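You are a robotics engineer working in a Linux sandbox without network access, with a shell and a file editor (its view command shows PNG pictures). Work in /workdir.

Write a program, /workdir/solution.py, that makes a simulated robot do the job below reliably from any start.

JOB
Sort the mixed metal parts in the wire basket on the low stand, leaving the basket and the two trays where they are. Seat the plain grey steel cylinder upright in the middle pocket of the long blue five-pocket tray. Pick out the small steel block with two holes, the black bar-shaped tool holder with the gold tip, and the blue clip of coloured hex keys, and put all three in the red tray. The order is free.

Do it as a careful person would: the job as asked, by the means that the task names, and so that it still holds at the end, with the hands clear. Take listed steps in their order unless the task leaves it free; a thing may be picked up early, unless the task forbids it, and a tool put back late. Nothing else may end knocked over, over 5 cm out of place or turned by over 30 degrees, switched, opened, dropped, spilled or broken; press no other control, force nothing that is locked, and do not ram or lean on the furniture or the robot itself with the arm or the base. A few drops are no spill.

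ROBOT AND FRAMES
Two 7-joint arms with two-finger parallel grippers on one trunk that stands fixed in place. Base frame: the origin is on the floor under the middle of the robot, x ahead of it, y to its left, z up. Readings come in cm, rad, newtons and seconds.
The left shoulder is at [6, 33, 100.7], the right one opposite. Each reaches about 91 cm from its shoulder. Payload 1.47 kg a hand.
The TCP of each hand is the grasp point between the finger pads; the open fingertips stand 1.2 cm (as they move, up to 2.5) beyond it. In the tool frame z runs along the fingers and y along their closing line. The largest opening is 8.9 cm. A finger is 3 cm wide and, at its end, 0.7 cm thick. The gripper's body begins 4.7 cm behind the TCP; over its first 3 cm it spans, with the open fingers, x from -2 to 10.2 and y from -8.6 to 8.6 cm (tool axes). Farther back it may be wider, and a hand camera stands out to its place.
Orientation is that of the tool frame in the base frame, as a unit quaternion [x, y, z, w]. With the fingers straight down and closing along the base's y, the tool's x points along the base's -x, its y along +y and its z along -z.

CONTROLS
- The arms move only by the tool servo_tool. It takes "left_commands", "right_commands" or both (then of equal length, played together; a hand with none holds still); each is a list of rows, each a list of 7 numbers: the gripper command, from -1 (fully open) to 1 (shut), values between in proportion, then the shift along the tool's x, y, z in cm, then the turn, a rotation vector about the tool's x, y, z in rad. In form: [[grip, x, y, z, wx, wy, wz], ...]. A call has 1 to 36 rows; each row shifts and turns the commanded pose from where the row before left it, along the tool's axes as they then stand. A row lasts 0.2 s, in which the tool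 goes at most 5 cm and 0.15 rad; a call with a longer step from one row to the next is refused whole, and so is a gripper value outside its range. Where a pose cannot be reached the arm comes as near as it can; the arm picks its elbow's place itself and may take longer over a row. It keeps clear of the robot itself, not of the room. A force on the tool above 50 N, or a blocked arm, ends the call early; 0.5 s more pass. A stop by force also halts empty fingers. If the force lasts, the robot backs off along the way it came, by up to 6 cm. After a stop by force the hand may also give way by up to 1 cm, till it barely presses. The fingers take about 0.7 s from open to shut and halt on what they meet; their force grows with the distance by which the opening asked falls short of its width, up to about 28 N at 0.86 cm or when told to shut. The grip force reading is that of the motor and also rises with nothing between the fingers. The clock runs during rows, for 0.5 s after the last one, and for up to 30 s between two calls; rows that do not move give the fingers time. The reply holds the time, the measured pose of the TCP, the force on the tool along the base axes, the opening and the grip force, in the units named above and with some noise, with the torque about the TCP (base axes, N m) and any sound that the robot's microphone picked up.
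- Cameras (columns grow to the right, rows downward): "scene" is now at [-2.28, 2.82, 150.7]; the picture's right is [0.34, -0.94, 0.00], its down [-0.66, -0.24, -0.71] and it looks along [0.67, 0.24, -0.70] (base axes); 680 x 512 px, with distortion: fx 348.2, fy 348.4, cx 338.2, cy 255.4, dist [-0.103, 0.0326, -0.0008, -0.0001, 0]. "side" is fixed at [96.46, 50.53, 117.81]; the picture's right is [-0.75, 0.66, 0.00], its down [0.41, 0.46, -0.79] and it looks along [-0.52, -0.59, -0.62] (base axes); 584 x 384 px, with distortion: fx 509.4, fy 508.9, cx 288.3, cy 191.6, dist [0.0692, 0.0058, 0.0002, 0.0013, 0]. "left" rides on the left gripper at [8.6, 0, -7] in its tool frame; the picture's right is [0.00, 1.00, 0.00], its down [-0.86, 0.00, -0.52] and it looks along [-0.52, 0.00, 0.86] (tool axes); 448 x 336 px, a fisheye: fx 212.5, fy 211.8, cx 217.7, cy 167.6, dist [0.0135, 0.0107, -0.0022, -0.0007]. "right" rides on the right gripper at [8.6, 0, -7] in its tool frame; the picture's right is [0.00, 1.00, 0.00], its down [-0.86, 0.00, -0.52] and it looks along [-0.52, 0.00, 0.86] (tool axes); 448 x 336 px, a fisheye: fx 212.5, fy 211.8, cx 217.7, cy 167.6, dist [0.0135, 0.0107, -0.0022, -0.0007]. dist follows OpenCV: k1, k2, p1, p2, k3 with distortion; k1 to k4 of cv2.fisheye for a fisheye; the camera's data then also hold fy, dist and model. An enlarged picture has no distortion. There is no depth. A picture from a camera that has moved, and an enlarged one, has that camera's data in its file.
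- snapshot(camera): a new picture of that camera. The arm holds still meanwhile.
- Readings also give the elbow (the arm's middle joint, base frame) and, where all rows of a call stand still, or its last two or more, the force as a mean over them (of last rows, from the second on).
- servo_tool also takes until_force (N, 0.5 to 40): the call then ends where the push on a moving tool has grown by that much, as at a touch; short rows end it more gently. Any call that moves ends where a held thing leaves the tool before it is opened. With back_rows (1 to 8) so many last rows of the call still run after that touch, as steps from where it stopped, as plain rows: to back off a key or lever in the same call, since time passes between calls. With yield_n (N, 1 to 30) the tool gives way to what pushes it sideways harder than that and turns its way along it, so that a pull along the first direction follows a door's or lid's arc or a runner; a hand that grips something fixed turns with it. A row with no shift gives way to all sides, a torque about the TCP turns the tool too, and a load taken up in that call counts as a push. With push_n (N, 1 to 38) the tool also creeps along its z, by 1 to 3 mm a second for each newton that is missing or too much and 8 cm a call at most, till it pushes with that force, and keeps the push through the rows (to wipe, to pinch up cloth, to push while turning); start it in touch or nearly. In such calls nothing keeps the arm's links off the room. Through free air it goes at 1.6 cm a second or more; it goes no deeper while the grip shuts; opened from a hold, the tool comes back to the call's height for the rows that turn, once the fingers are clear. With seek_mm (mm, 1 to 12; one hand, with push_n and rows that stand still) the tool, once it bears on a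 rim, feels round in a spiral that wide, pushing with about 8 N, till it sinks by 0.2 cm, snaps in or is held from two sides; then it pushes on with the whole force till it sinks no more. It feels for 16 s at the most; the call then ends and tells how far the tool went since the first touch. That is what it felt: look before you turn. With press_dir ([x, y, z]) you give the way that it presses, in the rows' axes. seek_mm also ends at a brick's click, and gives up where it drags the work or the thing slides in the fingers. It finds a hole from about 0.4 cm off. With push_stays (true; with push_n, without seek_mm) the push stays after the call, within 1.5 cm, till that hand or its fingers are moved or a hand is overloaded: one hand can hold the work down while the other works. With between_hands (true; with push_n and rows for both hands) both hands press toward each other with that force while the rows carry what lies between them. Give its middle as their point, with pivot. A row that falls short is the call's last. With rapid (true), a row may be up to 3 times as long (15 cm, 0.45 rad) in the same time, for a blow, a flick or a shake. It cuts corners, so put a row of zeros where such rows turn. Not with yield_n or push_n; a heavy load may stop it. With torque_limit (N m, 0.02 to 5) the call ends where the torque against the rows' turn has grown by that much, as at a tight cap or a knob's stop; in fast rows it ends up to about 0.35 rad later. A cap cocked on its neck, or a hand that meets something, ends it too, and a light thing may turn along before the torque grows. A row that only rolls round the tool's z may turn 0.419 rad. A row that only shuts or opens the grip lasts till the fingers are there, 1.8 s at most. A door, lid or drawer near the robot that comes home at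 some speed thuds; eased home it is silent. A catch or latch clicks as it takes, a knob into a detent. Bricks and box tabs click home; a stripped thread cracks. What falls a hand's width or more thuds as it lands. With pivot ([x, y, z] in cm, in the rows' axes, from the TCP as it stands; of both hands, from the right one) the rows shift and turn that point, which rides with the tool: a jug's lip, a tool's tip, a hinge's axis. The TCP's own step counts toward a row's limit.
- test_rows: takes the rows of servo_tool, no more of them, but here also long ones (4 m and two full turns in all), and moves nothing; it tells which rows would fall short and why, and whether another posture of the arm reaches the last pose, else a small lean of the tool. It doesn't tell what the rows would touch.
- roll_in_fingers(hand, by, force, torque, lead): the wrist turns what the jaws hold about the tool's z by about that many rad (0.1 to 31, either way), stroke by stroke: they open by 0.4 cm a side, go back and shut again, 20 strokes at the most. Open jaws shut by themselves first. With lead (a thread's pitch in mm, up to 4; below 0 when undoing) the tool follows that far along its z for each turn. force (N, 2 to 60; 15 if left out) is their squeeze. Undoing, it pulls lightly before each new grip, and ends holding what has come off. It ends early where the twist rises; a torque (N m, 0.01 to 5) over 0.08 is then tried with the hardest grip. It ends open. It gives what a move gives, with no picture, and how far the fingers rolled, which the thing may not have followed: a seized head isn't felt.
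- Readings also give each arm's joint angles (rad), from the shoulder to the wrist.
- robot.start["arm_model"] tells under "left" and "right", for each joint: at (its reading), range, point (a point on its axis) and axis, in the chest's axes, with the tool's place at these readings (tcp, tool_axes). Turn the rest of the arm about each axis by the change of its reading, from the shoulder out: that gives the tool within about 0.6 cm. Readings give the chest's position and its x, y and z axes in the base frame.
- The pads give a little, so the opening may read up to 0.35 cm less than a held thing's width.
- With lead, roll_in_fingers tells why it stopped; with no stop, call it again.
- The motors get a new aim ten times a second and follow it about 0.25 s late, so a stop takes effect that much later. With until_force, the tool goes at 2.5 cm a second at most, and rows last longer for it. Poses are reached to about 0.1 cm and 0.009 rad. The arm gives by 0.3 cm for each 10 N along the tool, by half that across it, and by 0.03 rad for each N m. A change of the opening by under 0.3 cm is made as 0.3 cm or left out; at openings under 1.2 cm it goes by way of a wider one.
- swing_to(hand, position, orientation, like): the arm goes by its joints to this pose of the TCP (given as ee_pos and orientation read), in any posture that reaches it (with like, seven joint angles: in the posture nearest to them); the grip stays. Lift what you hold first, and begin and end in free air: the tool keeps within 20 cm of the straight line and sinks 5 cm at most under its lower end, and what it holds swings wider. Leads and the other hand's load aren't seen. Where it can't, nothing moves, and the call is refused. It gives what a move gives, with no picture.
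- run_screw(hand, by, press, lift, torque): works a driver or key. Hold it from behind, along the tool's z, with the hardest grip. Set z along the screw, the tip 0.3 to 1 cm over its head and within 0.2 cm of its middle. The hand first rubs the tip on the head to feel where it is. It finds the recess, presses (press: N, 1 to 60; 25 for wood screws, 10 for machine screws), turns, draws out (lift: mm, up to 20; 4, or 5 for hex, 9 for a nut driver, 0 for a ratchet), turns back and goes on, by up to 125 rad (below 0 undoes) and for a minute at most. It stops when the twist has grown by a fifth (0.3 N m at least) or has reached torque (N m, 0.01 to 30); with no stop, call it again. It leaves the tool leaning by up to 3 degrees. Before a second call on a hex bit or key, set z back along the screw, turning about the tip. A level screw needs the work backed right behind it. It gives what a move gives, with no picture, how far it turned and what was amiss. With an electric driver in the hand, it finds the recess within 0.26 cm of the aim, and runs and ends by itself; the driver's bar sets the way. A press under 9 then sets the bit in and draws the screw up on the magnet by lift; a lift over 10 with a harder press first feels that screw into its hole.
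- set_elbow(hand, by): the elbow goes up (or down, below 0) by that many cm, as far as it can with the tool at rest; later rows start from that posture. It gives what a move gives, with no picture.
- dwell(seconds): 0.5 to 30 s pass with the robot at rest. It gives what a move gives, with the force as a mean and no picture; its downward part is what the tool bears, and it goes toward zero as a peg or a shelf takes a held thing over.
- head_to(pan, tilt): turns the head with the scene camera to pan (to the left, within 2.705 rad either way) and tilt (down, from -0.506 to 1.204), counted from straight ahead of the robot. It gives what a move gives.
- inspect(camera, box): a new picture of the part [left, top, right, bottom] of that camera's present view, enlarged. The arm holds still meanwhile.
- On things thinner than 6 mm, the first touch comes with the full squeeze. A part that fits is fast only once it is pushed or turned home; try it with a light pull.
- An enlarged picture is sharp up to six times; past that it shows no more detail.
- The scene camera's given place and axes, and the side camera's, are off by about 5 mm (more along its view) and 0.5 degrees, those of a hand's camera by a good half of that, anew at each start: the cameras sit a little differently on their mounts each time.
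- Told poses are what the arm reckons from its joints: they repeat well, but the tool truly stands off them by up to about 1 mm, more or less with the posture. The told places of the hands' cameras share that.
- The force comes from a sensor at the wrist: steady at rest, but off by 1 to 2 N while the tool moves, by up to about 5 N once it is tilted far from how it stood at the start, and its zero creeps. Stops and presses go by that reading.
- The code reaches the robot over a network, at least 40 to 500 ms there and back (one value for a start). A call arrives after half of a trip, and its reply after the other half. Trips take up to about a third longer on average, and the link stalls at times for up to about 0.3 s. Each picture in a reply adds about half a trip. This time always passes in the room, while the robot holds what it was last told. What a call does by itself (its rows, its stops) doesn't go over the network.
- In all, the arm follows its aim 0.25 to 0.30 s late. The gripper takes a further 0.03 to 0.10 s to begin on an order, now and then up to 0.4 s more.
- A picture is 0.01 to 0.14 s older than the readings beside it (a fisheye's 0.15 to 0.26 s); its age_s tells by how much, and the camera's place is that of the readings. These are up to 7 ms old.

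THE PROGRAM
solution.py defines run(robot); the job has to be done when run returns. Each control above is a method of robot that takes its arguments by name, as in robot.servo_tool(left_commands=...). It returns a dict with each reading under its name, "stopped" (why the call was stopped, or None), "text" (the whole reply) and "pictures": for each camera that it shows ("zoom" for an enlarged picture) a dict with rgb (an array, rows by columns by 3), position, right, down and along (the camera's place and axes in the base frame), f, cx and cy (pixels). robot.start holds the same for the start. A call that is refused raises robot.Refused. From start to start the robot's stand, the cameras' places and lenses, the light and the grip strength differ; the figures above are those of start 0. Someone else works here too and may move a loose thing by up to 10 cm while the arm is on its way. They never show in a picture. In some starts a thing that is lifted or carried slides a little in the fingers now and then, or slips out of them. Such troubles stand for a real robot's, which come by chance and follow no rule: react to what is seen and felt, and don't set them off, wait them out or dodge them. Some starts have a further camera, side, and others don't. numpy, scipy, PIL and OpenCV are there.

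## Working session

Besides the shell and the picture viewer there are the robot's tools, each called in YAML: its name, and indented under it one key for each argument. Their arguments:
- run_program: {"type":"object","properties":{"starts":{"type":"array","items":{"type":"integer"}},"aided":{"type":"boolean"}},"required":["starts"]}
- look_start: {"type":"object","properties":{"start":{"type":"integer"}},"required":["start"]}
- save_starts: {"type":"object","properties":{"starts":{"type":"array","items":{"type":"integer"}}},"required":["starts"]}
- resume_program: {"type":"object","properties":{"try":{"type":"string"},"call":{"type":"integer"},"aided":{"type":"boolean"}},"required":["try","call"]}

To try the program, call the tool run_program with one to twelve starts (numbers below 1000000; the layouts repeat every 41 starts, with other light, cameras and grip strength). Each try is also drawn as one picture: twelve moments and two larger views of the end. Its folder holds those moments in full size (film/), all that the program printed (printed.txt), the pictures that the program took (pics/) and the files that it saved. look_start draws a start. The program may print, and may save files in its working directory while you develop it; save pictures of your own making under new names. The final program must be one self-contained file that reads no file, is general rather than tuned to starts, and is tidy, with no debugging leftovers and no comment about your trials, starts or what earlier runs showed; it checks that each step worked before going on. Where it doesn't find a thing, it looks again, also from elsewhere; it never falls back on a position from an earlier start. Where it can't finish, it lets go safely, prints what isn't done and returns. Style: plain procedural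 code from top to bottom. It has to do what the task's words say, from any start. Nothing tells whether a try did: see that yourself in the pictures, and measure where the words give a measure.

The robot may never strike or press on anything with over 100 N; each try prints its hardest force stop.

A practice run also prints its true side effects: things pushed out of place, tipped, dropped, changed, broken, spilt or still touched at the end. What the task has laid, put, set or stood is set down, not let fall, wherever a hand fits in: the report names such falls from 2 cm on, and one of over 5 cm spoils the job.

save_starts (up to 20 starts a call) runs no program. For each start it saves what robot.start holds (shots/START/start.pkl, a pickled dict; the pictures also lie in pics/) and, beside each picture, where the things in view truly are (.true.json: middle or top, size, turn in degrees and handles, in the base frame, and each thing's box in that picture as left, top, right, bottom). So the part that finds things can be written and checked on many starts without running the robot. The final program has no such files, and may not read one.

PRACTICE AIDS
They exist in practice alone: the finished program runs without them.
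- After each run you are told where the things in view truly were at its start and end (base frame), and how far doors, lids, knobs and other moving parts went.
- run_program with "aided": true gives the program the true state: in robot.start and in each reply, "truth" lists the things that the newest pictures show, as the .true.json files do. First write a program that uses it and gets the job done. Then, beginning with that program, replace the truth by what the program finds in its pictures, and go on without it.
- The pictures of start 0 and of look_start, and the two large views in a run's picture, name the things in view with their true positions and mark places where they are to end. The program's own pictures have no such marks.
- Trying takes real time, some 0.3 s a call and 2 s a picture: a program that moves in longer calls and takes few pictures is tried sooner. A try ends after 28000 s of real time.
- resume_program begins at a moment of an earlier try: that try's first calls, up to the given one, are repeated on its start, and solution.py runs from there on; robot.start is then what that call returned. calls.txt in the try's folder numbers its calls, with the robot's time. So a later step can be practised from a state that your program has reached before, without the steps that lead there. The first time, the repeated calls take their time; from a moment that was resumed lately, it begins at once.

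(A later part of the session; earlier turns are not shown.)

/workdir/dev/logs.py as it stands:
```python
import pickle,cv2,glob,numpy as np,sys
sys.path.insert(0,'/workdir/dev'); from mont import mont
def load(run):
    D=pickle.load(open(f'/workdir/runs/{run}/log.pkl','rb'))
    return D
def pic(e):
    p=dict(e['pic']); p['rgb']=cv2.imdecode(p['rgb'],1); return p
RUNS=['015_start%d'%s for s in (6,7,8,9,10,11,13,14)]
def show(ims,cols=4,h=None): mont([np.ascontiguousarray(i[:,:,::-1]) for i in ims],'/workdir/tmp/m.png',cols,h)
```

run_program:
  starts: [15,16,17,18]
  aided: true

```text
start 15: the program ran to its end; ended at 458 s after 206 calls; force stops 0; side effects: none; picture: runs/017_start15/film.png
truly, at the start (base frame, cm): steel blank middle [64.1, 17.2, 56.8], turned 135.0 degrees; blue tray third pocket top [71.5, -0.8, 54.2], turned -135.0 degrees; spare chuck jaw middle [59.9, -1.2, 54.7], turned 135.0 degrees; reject tray middle [78.5, -7.8, 55.8], turned -135.0 degrees; turning tool holder middle [58.6, 10.2, 55.0], turned 135.0 degrees; hex key set middle [69.8, 8.7, 55.2], turned 135.0 degrees; bright parts basket middle [70.5, -0.5, 64.1], turned 135.0 degrees; pocket tray middle [71.5, -0.8, 54.6], turned -135.0 degrees; stand mat middle [68.3, 6.4, 52.7], its own corners [[106.3, 1.7, 53.1], [66.1, 41.2, 48.4], [33.3, 7.9, 47.6], [72.6, -31.3, 53.1]], 96% lying open
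truly, at the end (base frame, cm): steel blank middle [71.4, -0.9, 57.2], turned 136.0 degrees; blue tray third pocket top [71.5, -0.8, 54.2], turned -135.0 degrees; spare chuck jaw middle [77.1, -13.3, 55.1], turned 134.0 degrees; reject tray middle [78.6, -7.8, 55.8], turned -136.0 degrees; turning tool holder middle [77.6, -9.5, 55.4], turned 130.0 degrees; hex key set middle [79.0, -4.1, 55.6], turned -136.0 degrees
All four parts are in their places.

start 16: the program ran to its end; ended at 698 s after 267 calls; force stops 0; side effects: none; picture: runs/017_start16/film.png
truly, at the start (base frame, cm): steel blank middle [60.6, 20.7, 56.8], turned 135.0 degrees; blue tray third pocket top [67.9, 2.7, 54.2], turned -135.0 degrees; spare chuck jaw middle [56.4, 2.3, 54.7], turned 135.0 degrees; reject tray middle [75.0, -4.2, 55.8], turned -135.0 degrees; turning tool holder middle [55.0, 13.7, 55.0], turned 135.0 degrees; hex key set middle [66.2, 12.3, 55.2], turned 135.0 degrees; bright parts basket middle [67.0, 3.1, 64.1], turned 135.0 degrees; pocket tray middle [67.9, 2.7, 54.6], turned -135.0 degrees; stand mat middle [64.7, 9.9, 52.7], its own corners [[102.7, 5.3, 53.1], [62.6, 44.7, 48.4], [29.8, 11.5, 47.6], [69.1, -27.8, 53.1]], 96% lying open
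truly, at the end (base frame, cm): steel blank middle [68.0, 2.4, 57.2], turned 133.0 degrees; blue tray third pocket top [68.1, 2.4, 54.2], turned -135.0 degrees; spare chuck jaw middle [73.3, -9.7, 55.1], turned 135.0 degrees; reject tray middle [74.8, -4.1, 55.8], turned -135.0 degrees; turning tool holder middle [74.0, -5.7, 55.4], turned 135.0 degrees; hex key set middle [75.2, -0.4, 55.6], turned -136.0 degrees
Trouble: the hex key clip has slipped from the fingers
Trouble: the hex key clip has slipped from the fingers
Trouble: the steel block has slipped from the fingers
All four parts are in their places.

start 17: the program ran to its end; ended at 641 s after 249 calls; force stops 0; side effects: none; picture: runs/017_start17/film.png
truly, at the start (base frame, cm): steel blank middle [67.7, 13.7, 56.8], turned 135.0 degrees; blue tray third pocket top [75.0, -4.3, 54.2], turned -135.0 degrees; spare chuck jaw middle [63.4, -4.7, 54.7], turned 135.0 degrees; reject tray middle [82.0, -11.3, 55.8], turned -135.0 degrees; turning tool holder middle [62.1, 6.7, 55.0], turned 135.0 degrees; hex key set middle [73.3, 5.2, 55.2], turned 135.0 degrees; bright parts basket middle [74.0, -4.0, 64.1], turned 135.0 degrees; stand mat middle [71.8, 2.9, 52.7], its own corners [[109.8, -1.8, 53.1], [69.7, 37.7, 48.4], [36.8, 4.4, 47.6], [76.1, -34.9, 53.1]], 96% lying open; pocket tray middle [75.0, -4.3, 54.6], turned -135.0 degrees
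truly, at the end (base frame, cm): steel blank middle [75.0, -4.4, 57.2], turned 137.0 degrees; blue tray third pocket top [75.0, -4.4, 54.2], turned -135.0 degrees; spare chuck jaw middle [81.4, -17.4, 55.1], turned 136.0 degrees; reject tray middle [82.6, -11.9, 55.8], turned -134.0 degrees; turning tool holder middle [82.3, -13.4, 56.7], turned 132.0 degrees; hex key set middle [83.2, -8.7, 55.6], turned -141.0 degrees
Trouble: the steel block has slipped from the fingers
All four parts are in their places.

start 18: the program ran to its end; ended at 739 s after 290 calls; force stops 0; side effects: none; picture: runs/017_start18/film.png
truly, at the start (base frame, cm): steel blank middle [67.7, 20.7, 56.8], turned 135.0 degrees; blue tray third pocket top [75.0, 2.7, 54.2], turned -135.0 degrees; spare chuck jaw middle [63.4, 2.3, 54.7], turned 135.0 degrees; reject tray middle [82.0, -4.2, 55.8], turned -135.0 degrees; turning tool holder middle [62.1, 13.7, 55.0], turned 135.0 degrees; hex key set middle [73.3, 12.3, 55.2], turned 135.0 degrees; bright parts basket middle [74.0, 3.1, 64.1], turned 135.0 degrees; pocket tray middle [75.0, 2.7, 54.6], turned -135.0 degrees
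truly, at the end (base frame, cm): steel blank middle [75.0, 2.7, 57.2], turned 151.0 degrees; blue tray third pocket top [75.0, 2.7, 54.2], turned -135.0 degrees; spare chuck jaw middle [80.7, -9.6, 55.1], turned 135.0 degrees; reject tray middle [82.0, -4.2, 55.8], turned -135.0 degrees; turning tool holder middle [81.1, -5.8, 55.4], turned 131.0 degrees; hex key set middle [82.1, -0.7, 55.6], turned -135.0 degrees
Trouble: the steel block has shifted too far in the fingers
All four parts are in their places.
```

```bash
cd /workdir; cut -c1-220 runs/017_start17/notes.txt
```

```text
  22.1 head basket [74.02 -2.73 54.21] -44.7
  34.3 mount left [-0.15  0.22 -0.08]
  44.2 mount right [-0.08  0.07 -0.12]
  51.6 wide basket [74.04 -3.91 53.75] -45.1
  63.2 survey #12 views 4 | blu 0.75 e0.04 | red 0.69 e0.04 | cyl 0.58 e0.14 | key 0.63 e0.11 | hol 0.77 e0.16 | blo 0.51 e0.06
  63.2      blu(u-0.9 v0.4 z0.8 az45 t0) red(u-10.8 v0.4 z2.0 az45 t0) cyl(u17.1 v8.0 z3.0 az-43 t0) key(u6.9 v6.0 z1.4 az135 t0) hol(u16.1 v-1.0 z1.0 az45 t0) blo(u7.0 v-8.0 z0.9 az45 t0)
  63.2 floor 53.82
  82.5 survey #16 views 4 | blu 0.75 e0.14 | red 0.74 e0.04 | cyl 0.61 e0.07 | key 0.64 e0.11 | hol 0.79 e0.12 | blo 0.51 e0.08
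  82.5      blu(u-0.9 v0.3 z0.8 az45 t-0) red(u-10.8 v0.4 z2.0 az45 t0) cyl(u17.0 v8.0 z3.0 az-50 t-0) key(u6.9 v6.0 z1.4 az135 t0) hol(u16.0 v-1.0 z1.0 az46 t0) blo(u6.9 v-8.0 z0.9 az45 t-0)
  82.5 PLAN keys left relay cost 0.45 pick (u7.2 v6.0 z3.6 az-45 t15) place (u8.6 v5.8 z3.6 az15 t15) drop 0.0 3s
 115.4     remeasure #17 keys True 0.79 e0.06
 123.6     load #18 keys shift 0.26 swing 1 e0.08
 130.6     load #19 keys shift 0.26 swing 1 e0.04
 130.6     aim cost 0.10 of inf (u8.6 v5.5 z3.4 az15 t14) drop 0.0
 139.6     lower 0.24
 162.0 survey #23 views 4 | blu 0.81 e0.09 | red 0.74 e0.05 | cyl 0.60 e0.06 | key 0.69 e0.07 | hol 0.79 e0.11 | blo 0.49 e0.06
 162.0      blu(u-0.9 v0.3 z0.8 az45 t0) red(u-10.8 v0.4 z2.0 az45 t0) cyl(u17.0 v8.0 z3.0 az-50 t-0) key(u8.6 v6.1 z1.4 az-165 t-0) hol(u16.0 v-1.0 z1.0 az45 t0) blo(u7.0 v-8.0 z0.9 az45 t0)
 162.0 PLAN keys right final cost -0.13 pick (u10.9 v2.1 z3.7 az15 t35) place (u-10.6 v-1.7 z4.1 az45 t35) drop 0.0 2s
 185.3     remeasure #24 keys True 0.80 e0.07
 193.2     load #25 keys shift 0.08 swing 0 e0.10
 207.3     remeasure #26 red True 0.64 e0.06
 207.3     load #26 keys shift 0.11 swing 0 e0.10
 207.3     aim cost -1.04 of 1.50 (u-10.6 v-1.6 z4.1 az45 t35) drop 0.0
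 214.8     lower 0.32
 229.8 survey #30 views 4 | blu 0.76 e0.25 | red 0.75 e0.04 | cyl 0.59 e0.05 | key 0.77 e0.07 | hol 0.78 e0.09 | blo 0.49 e0.05
 229.8      blu(u-0.9 v0.2 z0.8 az45 t0) red(u-10.8 v0.4 z2.0 az45 t0) cyl(u17.0 v8.0 z3.0 az-50 t0) key[2.5 0.2 1.4]0 hol(u16.0 v-1.0 z1.0 az45 t-0) blo(u6.9 v-8.0 z0.9 az45 t-0)
 229.8 SLIDE keys ('right', '(u-9.4 v-0.9 z3.6 az45 t35)', '6.9>3.9')
 251.2     remeasure #31 red True 0.75 e0.05
 251.2     remeasure #31 keys True 0.88 e0.01
 272.9 survey #35 views 4 | blu 0.75 e0.25 | red 0.76 e0.04 | cyl 0.59 e0.04 | key 0.78 e0.07 | hol 0.79 e0.08 | blo 0.50 e0.06
 272.9      blu(u-0.9 v0.2 z0.8 az45 t0) red(u-11.5 v0.5 z2.0 az45 t0) cyl(u17.0 v8.0 z3.0 az-50 t-0) key[2.7 1.5 1.4]0 hol(u16.0 v-1.0 z1.0 az45 t0) blo(u6.9 v-8.0 z0.9 az45 t0)
 272.9 PLAN block right relay cost 0.54 pick (u6.9 v-8.2 z3.3 az45 t0) place (u7.0 v-4.7 z3.3 az45 t-0) drop 0.0 2s
 295.2     remeasure #36 block True 0.79 e0.07
 302.9     load #37 block shift 0.04 swing 0 e0.11
 308.4     load #38 block shift 0.05 swing 0 e0.04
 308.4     aim cost 0.11 of inf (u7.0 v-4.7 z3.3 az45 t-0) drop 0.0
 317.7     lower -0.01
 333.1 survey #42 views 4 | blu 0.76 e0.26 | red 0.76 e0.05 | cyl 0.60 e0.07 | key 0.78 e0.09 | hol 0.79 e0.11 | blo 0.51 e0.11
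 333.1      blu(u-0.9 v0.2 z0.8 az45 t0) red(u-11.5 v0.6 z2.0 az45 t0) cyl(u17.0 v8.0 z3.0 az-49 t-0) key[2.7 1.5 1.4]0 hol(u16.0 v-1.0 z1.0 az45 t0) blo(u7.1 v-4.4 z0.9 az44 t-0)
 333.1 PLAN block right final cost 9.17 pick (u7.1 v-5.0 z3.2 az44 t23) place (u-12.6 v-5.0 z6.4 az45 t23) drop 0.0 1s
 357.0     remeasure #43 block True 0.78 e0.03
 364.8     load #44 block shift 0.04 swing 0 e0.09
 364.8    STOP stopped in row 3 (right hand): the held thing left the tool; the commanded pose is now the measured one
 367.4 PRINT Trouble: the steel block has slipped from the fingers | stopped in row 3 (right hand): the held thing left the tool; the commanded pose is now the
 382.7 survey #48 views 4 | blu 0.81 e0.06 | red 0.76 e0.08 | cyl 0.58 e0.14 | key 0.77 e0.15 | hol 0.77 e0.16 | blo 0.52 e0.11
 382.7      blu(u-0.9 v0.4 z0.8 az45 t0) red(u-11.5 v0.6 z2.0 az45 t0) cyl(u17.0 v8.0 z3.0 az-50 t-0) key[2.7 1.5 1.4]0 hol(u16.0 v-0.9 z1.0 az46 t0) blo(u6.8 v-4.2 z0.9 az46 t-0)
 382.7 PLAN block right final cost 9.17 pick (u6.8 v-4.8 z3.2 az46 t23) place (u-12.6 v-5.0 z6.4 az45 t23) drop 0.0 1s
 403.5     remeasure #49 block True 0.76 e0.04
 411.3     load #50 block shift 0.05 swing 0 e0.01
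 423.1     remeasure #51 red True 0.81 e0.04
 423.1     remeasure #51 keys True 0.67 e0.07
 423.1     load #51 block shift 0.03 swing 0 e0.06
 423.1     aim cost 8.40 of 10.90 (u-12.7 v-4.9 z6.4 az46 t23) drop 0.0
 430.9     lower 0.00
 446.2 survey #55 views 4 | blu 0.81 e0.07 | red 0.76 e0.07 | cyl 0.57 e0.14 | key 0.77 e0.19 | hol 0.78 e0.16 | blo 0.65 e0.01
 446.2      blu(u-0.9 v0.5 z0.8 az45 t-0) red(u-11.5 v0.6 z2.0 az46 t0) cyl(u17.0 v8.0 z3.0 az-50 t0) key[2.7 1.5 1.4]0 hol(u16.1 v-0.9 z1.0 az46 t0) blo[-4.9 -1.1  0.9]0
 446.2 SLIDE block ('right', '(u-9.5 v-5.2 z3.6 az46 t23)', '0.0>0.0')
 466.2     remeasure #56 red True 0.86 e0.05
 466.2     remeasure #56 keys True 0.79 e0.16
 466.2     remeasure #56 block True 0.65 e0.09
 490.2 survey #60 views 4 | blu 0.79 e0.15 | red 0.75 e0.08 | cyl 0.60 e0.23 | key 0.77 e0.15 | hol 0.78 e0.25 | blo 0.59 e0.10
 490.2      blu(u-0.9 v0.3 z0.8 az45 t0) red(u-11.6 v0.6 z2.0 az46 t0) cyl(u17.0 v8.0 z3.0 az-50 t-0) key[2.7 1.5 1.4]-0 hol(u16.0 v-1.0 z1.0 az45 t0) blo[-4.8 -2.9  0.9]0
 490.2 PLAN holder right final cost 4.86 pick (u16.0 v-3.6 z3.3 az45 t35) place (u-12.3 v-3.4 z5.9 az38 t25) drop 0.0 4s
 513.5     remeasure #61 holder True 0.82 e0.11
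 521.0     load #62 holder shift 0.08 swing 0 e0.04
 536.6     remeasure #63 red True 0.79 e0.04
 536.6     remeasure #63 keys True 0.63 e0.11
 536.6     remeasure #63 block False 0.26 e0.05
 536.6     load #63 holder shift 0.11 swing 0 e0.04
 536.6     aim cost 3.52 of 6.03 (u-12.3 v-3.4 z5.9 az38 t25) drop 0.0
 545.7     lower -0.00
 561.0 survey #67 views 4 | blu 0.83 e0.18 | red 0.74 e0.11 | cyl 0.61 e0.22 | key 0.71 e0.19 | hol 0.57 **[0.02 0.53 0.59] a-5 t22/25 | blo 0.54 e0.16
 561.0      blu(u-0.9 v0.5 z0.8 az45 t0) red(u-11.6 v0.6 z2.0 az46 t0) cyl(u17.1 v8.0 z3.0 az-51 t-0) key[2.7 1.7 1.4]-0 hol[-1.2 -0.6  3. ]-22 blo[-4.8 -2.9  0.9]0
 561.0 PLAN cylinder right final cost 0.66 pick (u17.1 v8.0 z5.2 az45 t31) place (u-0.9 v0.5 z5.6 az46 t31) drop 0.0 2s
 584.2     remeasure #68 cylinder True 0.73 e0.04
 592.9     load #69 cylinder shift 0.03 swing 0 e0.06
 604.8     remeasure #70 blue True 0.65 e0.04
 604.8     load #70 cylinder shift 0.02 swing 0 e0.09
 604.8     aim cost 0.00 of 3.00 (u-1.1 v0.3 z5.6 az46 t31) drop 0.0
 610.8     lower -0.05
 626.6 survey #74 views 4 | blu 0.78 e0.08 | red 0.77 e0.08 | cyl 0.64 e0.07 | key 0.72 e0.09 | hol 0.55 **[-0.02  0.36  0.78] a-6 t25/26 | blo 0.55 e0.10
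 626.6      blu(u-1.0 v0.4 z0.8 az45 t0) red(u-11.6 v0.5 z2.0 az46 t0) cyl(u-1.0 v0.4 z3.4 az-47 t0) key[2.8 1.7 1.4]0 hol[-1.2 -0.6  3.1]-22 blo[-4.9 -2.9  0.9]0
 640.6 PRINT All four parts are in their places. | 
```

```bash
cd /workdir; for s in 15 16 18; do echo == $s; grep -E "basket|mount|floor|\*\*|PRINT|STOP|!!|PLAN|SLIDE|lower|False" runs/017_start$s/notes.txt | cut -c1-200; done
```

```text
== 15
  18.1 head basket [69.73  0.26 53.96] -44.7
  26.8 mount left [ 0.07 -0.3   0.48]
  33.5 mount right [-0.07  0.08 -0.34]
  39.7 wide basket [70.44 -0.63 53.77] -45.5
  48.5 floor 53.74
  64.3 PLAN keys left relay cost 0.33 pick (u7.6 v6.0 z3.3 az-46 t0) place (u7.0 v5.4 z3.3 az44 t-0) drop 0.0 3s
 114.8     lower 0.10
 133.8 PLAN keys right final cost -0.53 pick (u7.0 v3.1 z3.7 az44 t35) place (u-10.6 v1.6 z4.1 az45 t35) drop 0.0 2s
 181.1     lower -0.03
 193.2 SLIDE keys ('right', '(u-9.4 v1.6 z3.6 az45 t31)', '6.9>3.9')
 231.3 PLAN block right final cost 0.15 pick (u7.0 v-7.8 z3.2 az45 t15) place (u-11.7 v-4.3 z3.6 az44 t15) drop 0.0 1s
 274.5     lower 0.02
 286.4 SLIDE block ('right', '(u-12.8 v-5.3 z3.6 az44 t23)', '5.6>2.9')
 323.2 PLAN holder right final cost 2.29 pick (u16.1 v-4.7 z3.2 az45 t19) place (u-11.1 v-4.6 z5.3 az40 t9) drop 0.0 6s
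 366.4     lower -0.01
 378.3 survey #54 views 4 | blu 0.82 e0.26 | red 0.74 e0.24 | cyl 0.66 e0.12 | key 0.66 e0.28 | hol 0.56 **[-0.25 -0.34 -0.11] a0 t0/0 | blo 0.66 e0.28
 378.3 PLAN cylinder left final cost 0.60 pick (u17.0 v7.9 z5.1 az-45 t15) place (u-0.9 v0.4 z5.5 az-43 t15) drop 0.0 2s
 425.8     lower 0.05
 444.7 survey #61 views 4 | blu 0.77 e0.32 | red 0.74 e0.29 | cyl 0.63 e0.15 | key 0.68 e0.21 | hol 0.55 **[-0.28 -0.4  -0.11] a1 t0/0 | blo 0.67 e0.32
 457.6 PRINT All four parts are in their places. | 
== 16
  23.0 head basket [66.94  2.68 55.25] -44.9
  35.2 mount left [-0.13 -0.24  0.57]
  44.9 mount right [ 0.09  0.26 -0.3 ]
  53.0 wide basket [67.29  3.38 54.04] -45.3
  64.6 survey #12 views 4 | blu 0.87 e0.23 | red 0.83 e0.10 | cyl 0.72 e0.24 | key 0.72 e0.23 | hol 0.80 e0.29 | blo 0.64 **[0.14 0.23 0.24] a-0 t0/0
  64.6 floor 53.91
  83.8 survey #16 views 4 | blu 0.86 e0.28 | red 0.78 e0.13 | cyl 0.70 **[0.17 0.29 0.11] a0 t0/0 | key 0.71 e0.29 | hol 0.81 e0.34 | blo 0.63 e0.28
  83.8 PLAN keys left relay cost 0.32 pick (u6.9 v5.8 z3.3 az-45 t0) place (u8.4 v3.1 z3.3 az15 t-0) drop 0.0 3s
 140.3     lower -0.00
 162.6 PLAN keys right final cost -0.63 pick (u9.0 v2.5 z3.7 az14 t27) place (u-10.5 v1.8 z4.1 az45 t27) drop 0.0 2s
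 194.1    STOP stopped in row 4 (right hand): the held thing left the tool; the commanded pose is now the measured one
 196.3 PRINT Trouble: the hex key clip has slipped from the fingers | stopped in row 4 (right hand): the held thing left the tool; the commanded pose is now the
 198.2    STOP stopped in row 1 (right hand): the held thing left the tool; the commanded pose is now the measured one
 211.6 PLAN keys right final cost -0.63 pick (u9.1 v2.4 z3.7 az14 t27) place (u-10.6 v1.7 z4.1 az45 t27) drop 0.0 2s
 246.0    STOP stopped in row 3 (right hand): the held thing left the tool; the commanded pose is now the measured one
 249.5 PRINT Trouble: the hex key clip has slipped from the fingers | stopped in row 3 (right hand): the held thing left the tool; the commanded pose is now the
 264.8 PLAN keys right final cost -0.65 pick (u6.5 v1.2 z3.7 az29 t27) place (u-10.5 v1.7 z4.1 az45 t27) drop 0.0 2s
 307.8     load #37 keys shift 0.05 swing 0 **[-0.05 -0.02  0.41] a-0 t0/1
 315.4     lower 0.38
 330.9 SLIDE keys ('right', '(u-9.4 v1.9 z3.5 az45 t23)', '6.9>3.9')
 374.9 PLAN block right final cost -0.20 pick (u7.0 v-8.4 z3.0 az45 t8) place (u-11.7 v-4.9 z3.4 az44 t8) drop 0.0 2s
 406.2    STOP stopped in row 3 (right hand): the held thing left the tool; the commanded pose is now the measured one
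 408.8 PRINT Trouble: the steel block has slipped from the fingers | stopped in row 3 (right hand): the held thing left the tool; the commanded pose is now the
 424.4 PLAN block right final cost -0.19 pick (u6.8 v-8.6 z3.0 az46 t8) place (u-11.7 v-4.9 z3.4 az44 t8) drop 0.0 1s
 473.0     lower 0.05
 488.3 SLIDE block ('right', '(u-12.9 v-5.5 z3.6 az44 t23)', '5.5>2.9')
 531.1 PLAN holder right final cost 2.22 pick (u16.1 v-4.7 z3.2 az45 t15) place (u-11.1 v-4.5 z5.2 az44 t5) drop 0.0 7s
 589.8     lower -0.06
 604.7 PLAN cylinder left final cost 0.35 pick (u17.8 v7.7 z4.8 az-45 t-0) place (u-0.7 v0.0 z5.2 az-46 t-0) drop 0.0 2s
 654.5     lower 1.22
 661.8     lower 0.09
 697.7 PRINT All four parts are in their places. | 
== 18
  20.1 head basket [73.87  2.96 54.73] -44.9
  31.1 mount left [0.02 0.07 0.24]
  39.8 mount right [ 0.13 -0.01  0.15]
  47.0 wide basket [73.99  3.39 53.84] -45.1
  57.7 survey #12 views 4 | blu 0.85 e0.29 | red 0.78 e0.15 | cyl 0.70 **[0.04 0.42 0.04] a0 t0/0 | key 0.67 e0.25 | hol 0.80 **[ 0.01  0.43 -0.01] a0 t0/0 | blo 0.68 **[0.04 0.37 0.04] a0 t0/0
  57.7 floor 53.80
  75.8 survey #16 views 4 | blu 0.81 e0.27 | red 0.75 e0.14 | cyl 0.70 **[0.03 0.43 0.  ] a0 t0/0 | key 0.67 e0.24 | hol 0.79 **[-0.02  0.44 -0.05] a0 t0/0 | blo 0.68 **[0.02 0.37 0.  ] a-0 t0/0
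  75.8 PLAN keys left relay cost 0.39 pick (u7.1 v6.0 z3.5 az-45 t8) place (u7.0 v4.2 z3.5 az45 t8) drop 0.0 3s
 107.4     remeasure #17 keys True 0.75 **[0.07 0.36 0.  ] a-0 t0/0
 130.9     lower 0.15
 152.5 survey #23 views 4 | blu 0.87 e0.27 | red 0.76 e0.14 | cyl 0.68 **[0.03 0.43 0.  ] a0 t0/0 | key 0.75 **[0.04 0.35 0.  ] a0 t0/0 | hol 0.79 **[-0.02  0.43 -0.05] a0 t0/0 | blo 0.66 e0.33
 152.5 PLAN keys right final cost 1.37 pick (u7.1 v-0.9 z3.7 az45 t35) place (u-10.4 v-2.7 z4.1 az45 t35) drop 0.0 2s
 201.7     lower 0.04
 215.4 survey #30 views 4 | blu 0.86 e0.25 | red 0.78 e0.22 | cyl 0.68 **[0.01 0.41 0.  ] a0 t0/0 | key 0.76 e0.23 | hol 0.80 **[-0.03  0.42 -0.05] a0 t0/0 | blo 0.62 e0.32
 215.4 SLIDE keys ('right', '(u-9.4 v-2.7 z4.1 az45 t35)', '6.7>3.9')
 256.7 survey #35 views 4 | blu 0.86 e0.20 | red 0.78 e0.22 | cyl 0.69 **[0.1  0.38 0.  ] a0 t0/0 | key 0.70 e0.26 | hol 0.79 **[-0.05  0.38 -0.05] a0 t0/0 | blo 0.66 e0.29
 256.7 PLAN block left relay cost 0.54 pick (u7.0 v-8.2 z3.3 az45 t-0) place (u7.0 v-4.7 z3.3 az45 t0) drop 0.0 2s
 306.1     lower 0.01
 327.7 PLAN block right final cost 2.44 pick (u7.2 v-5.1 z3.3 az45 t27) place (u-11.9 v-5.1 z4.3 az45 t27) drop 0.6 1s
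 368.4 PRINT Trouble: the steel block has shifted too far in the fingers | 
 391.1     lower -0.02
 405.7 survey #50 views 4 | blu 0.85 e0.21 | red 0.78 e0.23 | cyl 0.69 **[-0.01  0.36  0.  ] a0 t0/0 | key 0.71 e0.27 | hol 0.79 **[-0.03  0.38 -0.05] a0 t0/0 | blo 0.63 e0.25
 405.7 PLAN block right final cost 2.28 pick (u5.6 v-4.9 z3.3 az44 t27) place (u-11.9 v-5.1 z4.3 az45 t27) drop 0.6 1s
 450.8     lower 0.00
 464.8 survey #57 views 4 | blu 0.86 e0.20 | red 0.78 e0.23 | cyl 0.69 e0.35 | key 0.72 e0.22 | hol 0.79 **[-0.07  0.35 -0.05] a-0 t0/0 | blo 0.75 e0.20
 464.8 SLIDE block ('right', '(u-8.8 v-5.3 z3.6 az45 t27)', '0.0>0.0')
 506.2 survey #62 views 4 | blu 0.86 e0.20 | red 0.78 e0.20 | cyl 0.68 **[-0.01  0.37  0.  ] a0 t0/0 | key 0.70 e0.25 | hol 0.79 **[-0.04  0.37 -0.05] a0 t0/0 | blo 0.63 e0.20
 506.2 PLAN holder left relay cost 0.49 pick (u16.1 v-0.7 z3.4 az-135 t-0) place (u11.5 v1.7 z3.4 az-135 t0) drop 0.0 5s
 539.1     remeasure #63 holder True 0.79 **[ 0.24  0.29 -0.05] a0 t0/0
 546.1     load #64 holder shift 0.04 swing 0 **[ 0.26  0.32 -0.05] a0 t0/0
 552.6     load #65 holder shift 0.11 swing 0 **[ 0.26  0.31 -0.05] a-0 t0/0
 560.9     lower -0.02
 583.8 survey #69 views 4 | blu 0.87 e0.20 | red 0.79 e0.21 | cyl 0.71 **[-0.    0.42  0.  ] a0 t0/0 | key 0.69 e0.26 | hol 0.79 **[ 0.04  0.39 -0.05] a0 t0/0 | blo 0.62 e0.23
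 583.8 PLAN holder right final cost 3.09 pick (u11.7 v-2.7 z3.3 az45 t35) place (u-11.2 v-5.0 z5.4 az41 t25) drop 0.0 4s
 636.2     lower -0.26
 650.3 PLAN cylinder left final cost 0.59 pick (u17.0 v8.1 z5.1 az-45 t19) place (u-1.0 v0.5 z5.5 az-38 t19) drop 0.0 2s
 684.7     load #78 cylinder shift 0.08 swing 0 **[0.1  0.38 0.  ] a0 t0/0
 702.8     lower 0.31
 738.8 PRINT All four parts are in their places. | 
```

```bash
cd /workdir; awk '$0 ~ /./' runs/017_start17/calls.txt | sed -n '1,3p' | cut -c1-300; grep -n -E " 2(4[5-9]|5[0-9]|6[0-5])\.[0-9]" runs/017_start17/calls.txt | cut -c1-260; ls runs/017_start17 runs/017_start17/pics | head -20
```

```text
1 2.8 s servo_tool
2 5.8 s servo_tool
3 8.8 s servo_tool
96:96 246.0 s servo_tool
97:97 248.7 s servo_tool
98:98 251.2 s servo_tool
99:99 251.7 s inspect
100:100 256.3 s servo_tool
101:101 257.7 s servo_tool
102:102 259.4 s servo_tool
103:103 261.7 s servo_tool
104:104 265.3 s servo_tool
runs/017_start17:
calls.txt
film
film.png
log.pkl
notes.txt
pics
printed.txt
solution.py

runs/017_start17/pics:
000_left.json
000_left.png
000_right.json
000_right.png
000_scene.json
000_scene.png
000_side.json
000_side.png
011_zoom.json
```

```bash
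cd /workdir; sed -n '/ 327.7 PLAN/,/ 391.1/p' runs/017_start18/notes.txt | cut -c1-200; for s in 15 16 18; do grep -E "^ *[0-9.]+ +blu" runs/017_start$s/notes.txt | sed -E 's/blu\([^)]*\)//; s/cyl\([^)]*\)//' | cut -c1-200; done; cat > dev/see.py <<'E'
exec(open('/workdir/dev/vis.py').read())
ims=[]
for a in sys.argv[1:]:
    run,idx=a.split(':'); D=load(run)
    for i in idx.split(','): ims.append(pic(D['log'][int(i)])['rgb'])
show(ims,min(len(ims),4))
E
python3 dev/see.py 017_start17:31,35,63,67
```

```text
 327.7 PLAN block right final cost 2.44 pick (u7.2 v-5.1 z3.3 az45 t27) place (u-11.9 v-5.1 z4.3 az45 t27) drop 0.6 1s
 349.6     remeasure #43 block True 0.79 e0.16
 356.8     load #44 block shift 0.18 swing 0 e0.13
 368.4     remeasure #45 red True 0.84 e0.18
 368.4     remeasure #45 keys True 0.72 e0.17
 368.4     load #45 block shift 0.08 swing 0 e0.14
 368.4 PRINT Trouble: the steel block has shifted too far in the fingers | 
 371.7     aim cost 0.85 of inf (u5.3 v-5.0 z3.3 az45 t27) drop 0.0
 382.9     load #46 block shift 0.12 swing 0 e0.18
 382.9     aim cost 0.85 of inf (u5.4 v-5.1 z3.3 az45 t27) drop 0.0
 391.1     lower -0.02
  48.5       red(u-10.8 v0.5 z2.0 az45 t-0)  key(u6.9 v5.9 z1.4 az135 t0) hol(u16.0 v-1.0 z1.0 az45 t0) blo(u6.9 v-8.0 z0.9 az44 t0)
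  64.3       red(u-10.8 v0.5 z2.0 az45 t0)  key(u6.9 v6.0 z1.4 az134 t0) hol(u16.0 v-1.0 z1.0 az45 t0) blo(u7.0 v-8.0 z0.9 az45 t-0)
 133.8       red(u-10.8 v0.5 z2.0 az45 t0)  key(u7.0 v4.6 z1.4 az-136 t0) hol(u16.0 v-1.0 z1.0 az45 t0) blo(u7.0 v-8.0 z0.9 az44 t-0)
 193.2       red(u-10.8 v0.5 z2.0 az45 t-0)  key[2.8 0.3 1.4]-0 hol(u16.0 v-1.0 z1.0 az45 t0) blo(u7.0 v-8.0 z0.9 az45 t0)
 231.3       red(u-10.8 v0.5 z2.0 az44 t-0)  key[3.  2.4 1.4]0 hol(u16.1 v-1.0 z1.0 az45 t0) blo(u7.0 v-8.0 z0.9 az45 t0)
 286.4       red(u-10.8 v0.6 z2.0 az44 t0)  key[3.  2.4 1.4]0 hol(u16.1 v-1.0 z1.0 az45 t0) blo[-5.  -1.1  0.9]-0
 323.2       red(u-10.9 v0.5 z2.0 az44 t-0)  key[3.  2.3 1.4]0 hol(u16.1 v-0.9 z1.0 az45 t0) blo[-4.9 -2.9  0.9]0
 378.3       red(u-10.9 v0.6 z2.0 az44 t0)  key[2.9 2.3 1.4]0 hol[-2.2 -0.6  1. ]-0 blo[-4.9 -2.9  0.9]0
 444.7       red(u-10.9 v0.5 z2.0 az44 t-0)  key[3.  2.3 1.4]0 hol[-2.2 -0.6  1. ]-0 blo[-4.9 -2.9  0.9]0
  64.6       red(u-10.8 v0.2 z2.0 az45 t0)  key(u7.0 v5.7 z1.4 az135 t0) hol(u16.0 v-1.3 z1.0 az45 t0) blo(u7.0 v-8.2 z0.9 az45 t0)
  83.8       red(u-10.8 v0.3 z2.0 az45 t0)  key(u7.0 v5.8 z1.4 az135 t0) hol(u16.1 v-1.2 z1.0 az45 t0) blo(u7.0 v-8.2 z0.9 az45 t0)
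 162.6       red(u-10.8 v0.3 z2.0 az45 t0)  key(u8.4 v3.4 z1.4 az-166 t0) hol(u16.0 v-1.3 z1.0 az45 t0) blo(u7.0 v-8.2 z0.9 az45 t0)
 211.6       red(u-10.8 v0.2 z2.0 az45 t0)  key(u8.6 v3.3 z1.4 az-166 t-0) hol(u16.0 v-1.3 z1.0 az45 t0) blo(u7.0 v-8.2 z0.9 az45 t0)
 264.8       red(u-10.8 v0.2 z2.0 az45 t0)  key(u6.2 v2.2 z1.4 az-151 t0) hol(u16.1 v-1.3 z1.0 az45 t0) blo(u7.0 v-8.3 z0.9 az44 t0)
 330.9       red(u-10.8 v0.2 z2.0 az45 t-0)  key[2.8 0.2 1.4]0 hol(u16.0 v-1.3 z1.0 az45 t0) blo(u7.0 v-8.2 z0.9 az44 t-0)
 374.9       red(u-10.7 v0.3 z2.0 az44 t0)  key[2.9 2.4 1.4]0 hol(u16.1 v-1.2 z1.0 az45 t0) blo(u7.0 v-8.2 z0.9 az45 t0)
 424.4       red(u-10.7 v0.3 z2.0 az44 t0)  key[2.9 2.4 1.4]0 hol(u16.1 v-1.3 z1.0 az45 t0) blo(u6.8 v-8.4 z0.9 az46 t-0)
 488.3       red(u-10.7 v0.3 z2.0 az44 t0)  key[2.9 2.4 1.4]0 hol(u16.1 v-1.3 z1.0 az45 t0) blo[-5.  -1.1  0.9]0
 531.1       red(u-10.6 v0.2 z2.0 az44 t0)  key[3.  2.4 1.4]-0 hol(u16.1 v-1.3 z1.0 az45 t0) blo[-4.9 -2.9  0.9]0
 604.7       red(u-10.6 v0.2 z2.0 az44 t-0)  key[2.9 2.4 1.4]0 hol[-1.8 -0.5  1. ]0 blo[-4.9 -2.9  0.9]0
 684.0       red(u-10.7 v0.2 z2.0 az44 t0)  key[3.  2.4 1.4]-0 hol[-1.7 -0.5  1. ]0 blo[-4.9 -2.9  0.9]-0
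  57.7       red(u-10.9 v0.4 z2.0 az45 t0)  key(u6.9 v6.0 z1.4 az135 t0) hol(u16.0 v-0.9 z1.0 az45 t0) blo(u6.9 v-8.0 z0.9 az45 t0)
  75.8       red(u-10.9 v0.4 z2.0 az45 t0)  key(u6.9 v6.0 z1.4 az135 t0) hol(u16.0 v-0.9 z1.0 az45 t-0) blo(u7.0 v-8.0 z0.9 az45 t0)
 152.5       red(u-10.9 v0.4 z2.0 az45 t0)  key(u7.2 v4.5 z1.4 az-135 t0) hol(u16.0 v-1.0 z1.0 az45 t0) blo(u6.9 v-8.0 z0.9 az45 t-0)
 215.4       red(u-10.9 v0.4 z2.0 az45 t-0)  key[2.4 0.5 1.4]-0 hol(u16.0 v-1.0 z1.0 az45 t0) blo(u6.9 v-8.0 z0.9 az45 t-0)
 256.7       red(u-10.9 v0.5 z2.0 az45 t0)  key[2.5 2.4 1.4]-0 hol(u16.1 v-0.9 z1.0 az45 t0) blo(u7.0 v-8.0 z0.9 az45 t-0)
 327.7       red(u-10.9 v0.5 z2.0 az45 t0)  key[2.5 2.4 1.4]0 hol(u16.0 v-1.0 z1.0 az45 t0) blo(u7.2 v-4.5 z0.9 az45 t-0)
 405.7       red(u-10.9 v0.5 z2.0 az45 t0)  key[2.5 2.4 1.4]-0 hol(u16.1 v-0.9 z1.0 az45 t-0) blo(u5.6 v-4.3 z0.9 az44 t0)
 464.8       red(u-10.9 v0.5 z2.0 az45 t0)  key[2.4 2.4 1.4]0 hol(u16.1 v-1.0 z1.0 az45 t0) blo[-4.8 -1.   0.9]-0
 506.2       red(u-10.9 v0.5 z2.0 az45 t0)  key[2.5 2.4 1.4]0 hol(u16.1 v-0.9 z1.0 az45 t0) blo[-4.8 -2.9  0.9]-0
 583.8       red(u-10.9 v0.5 z2.0 az45 t0)  key[2.5 2.4 1.4]-0 hol(u11.7 v1.5 z1.0 az45 t0) blo[-4.8 -2.9  0.9]0
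 650.3       red(u-10.8 v0.5 z2.0 az45 t0)  key[2.5 2.4 1.4]0 hol[-2.2 -0.4  1. ]0 blo[-4.8 -2.9  0.9]0
 724.9       red(u-10.9 v0.5 z2.0 az44 t0)  key[2.4 2.4 1.4]-0 hol[-2.2 -0.4  1. ]0 blo[-4.8 -2.9  0.9]0
```

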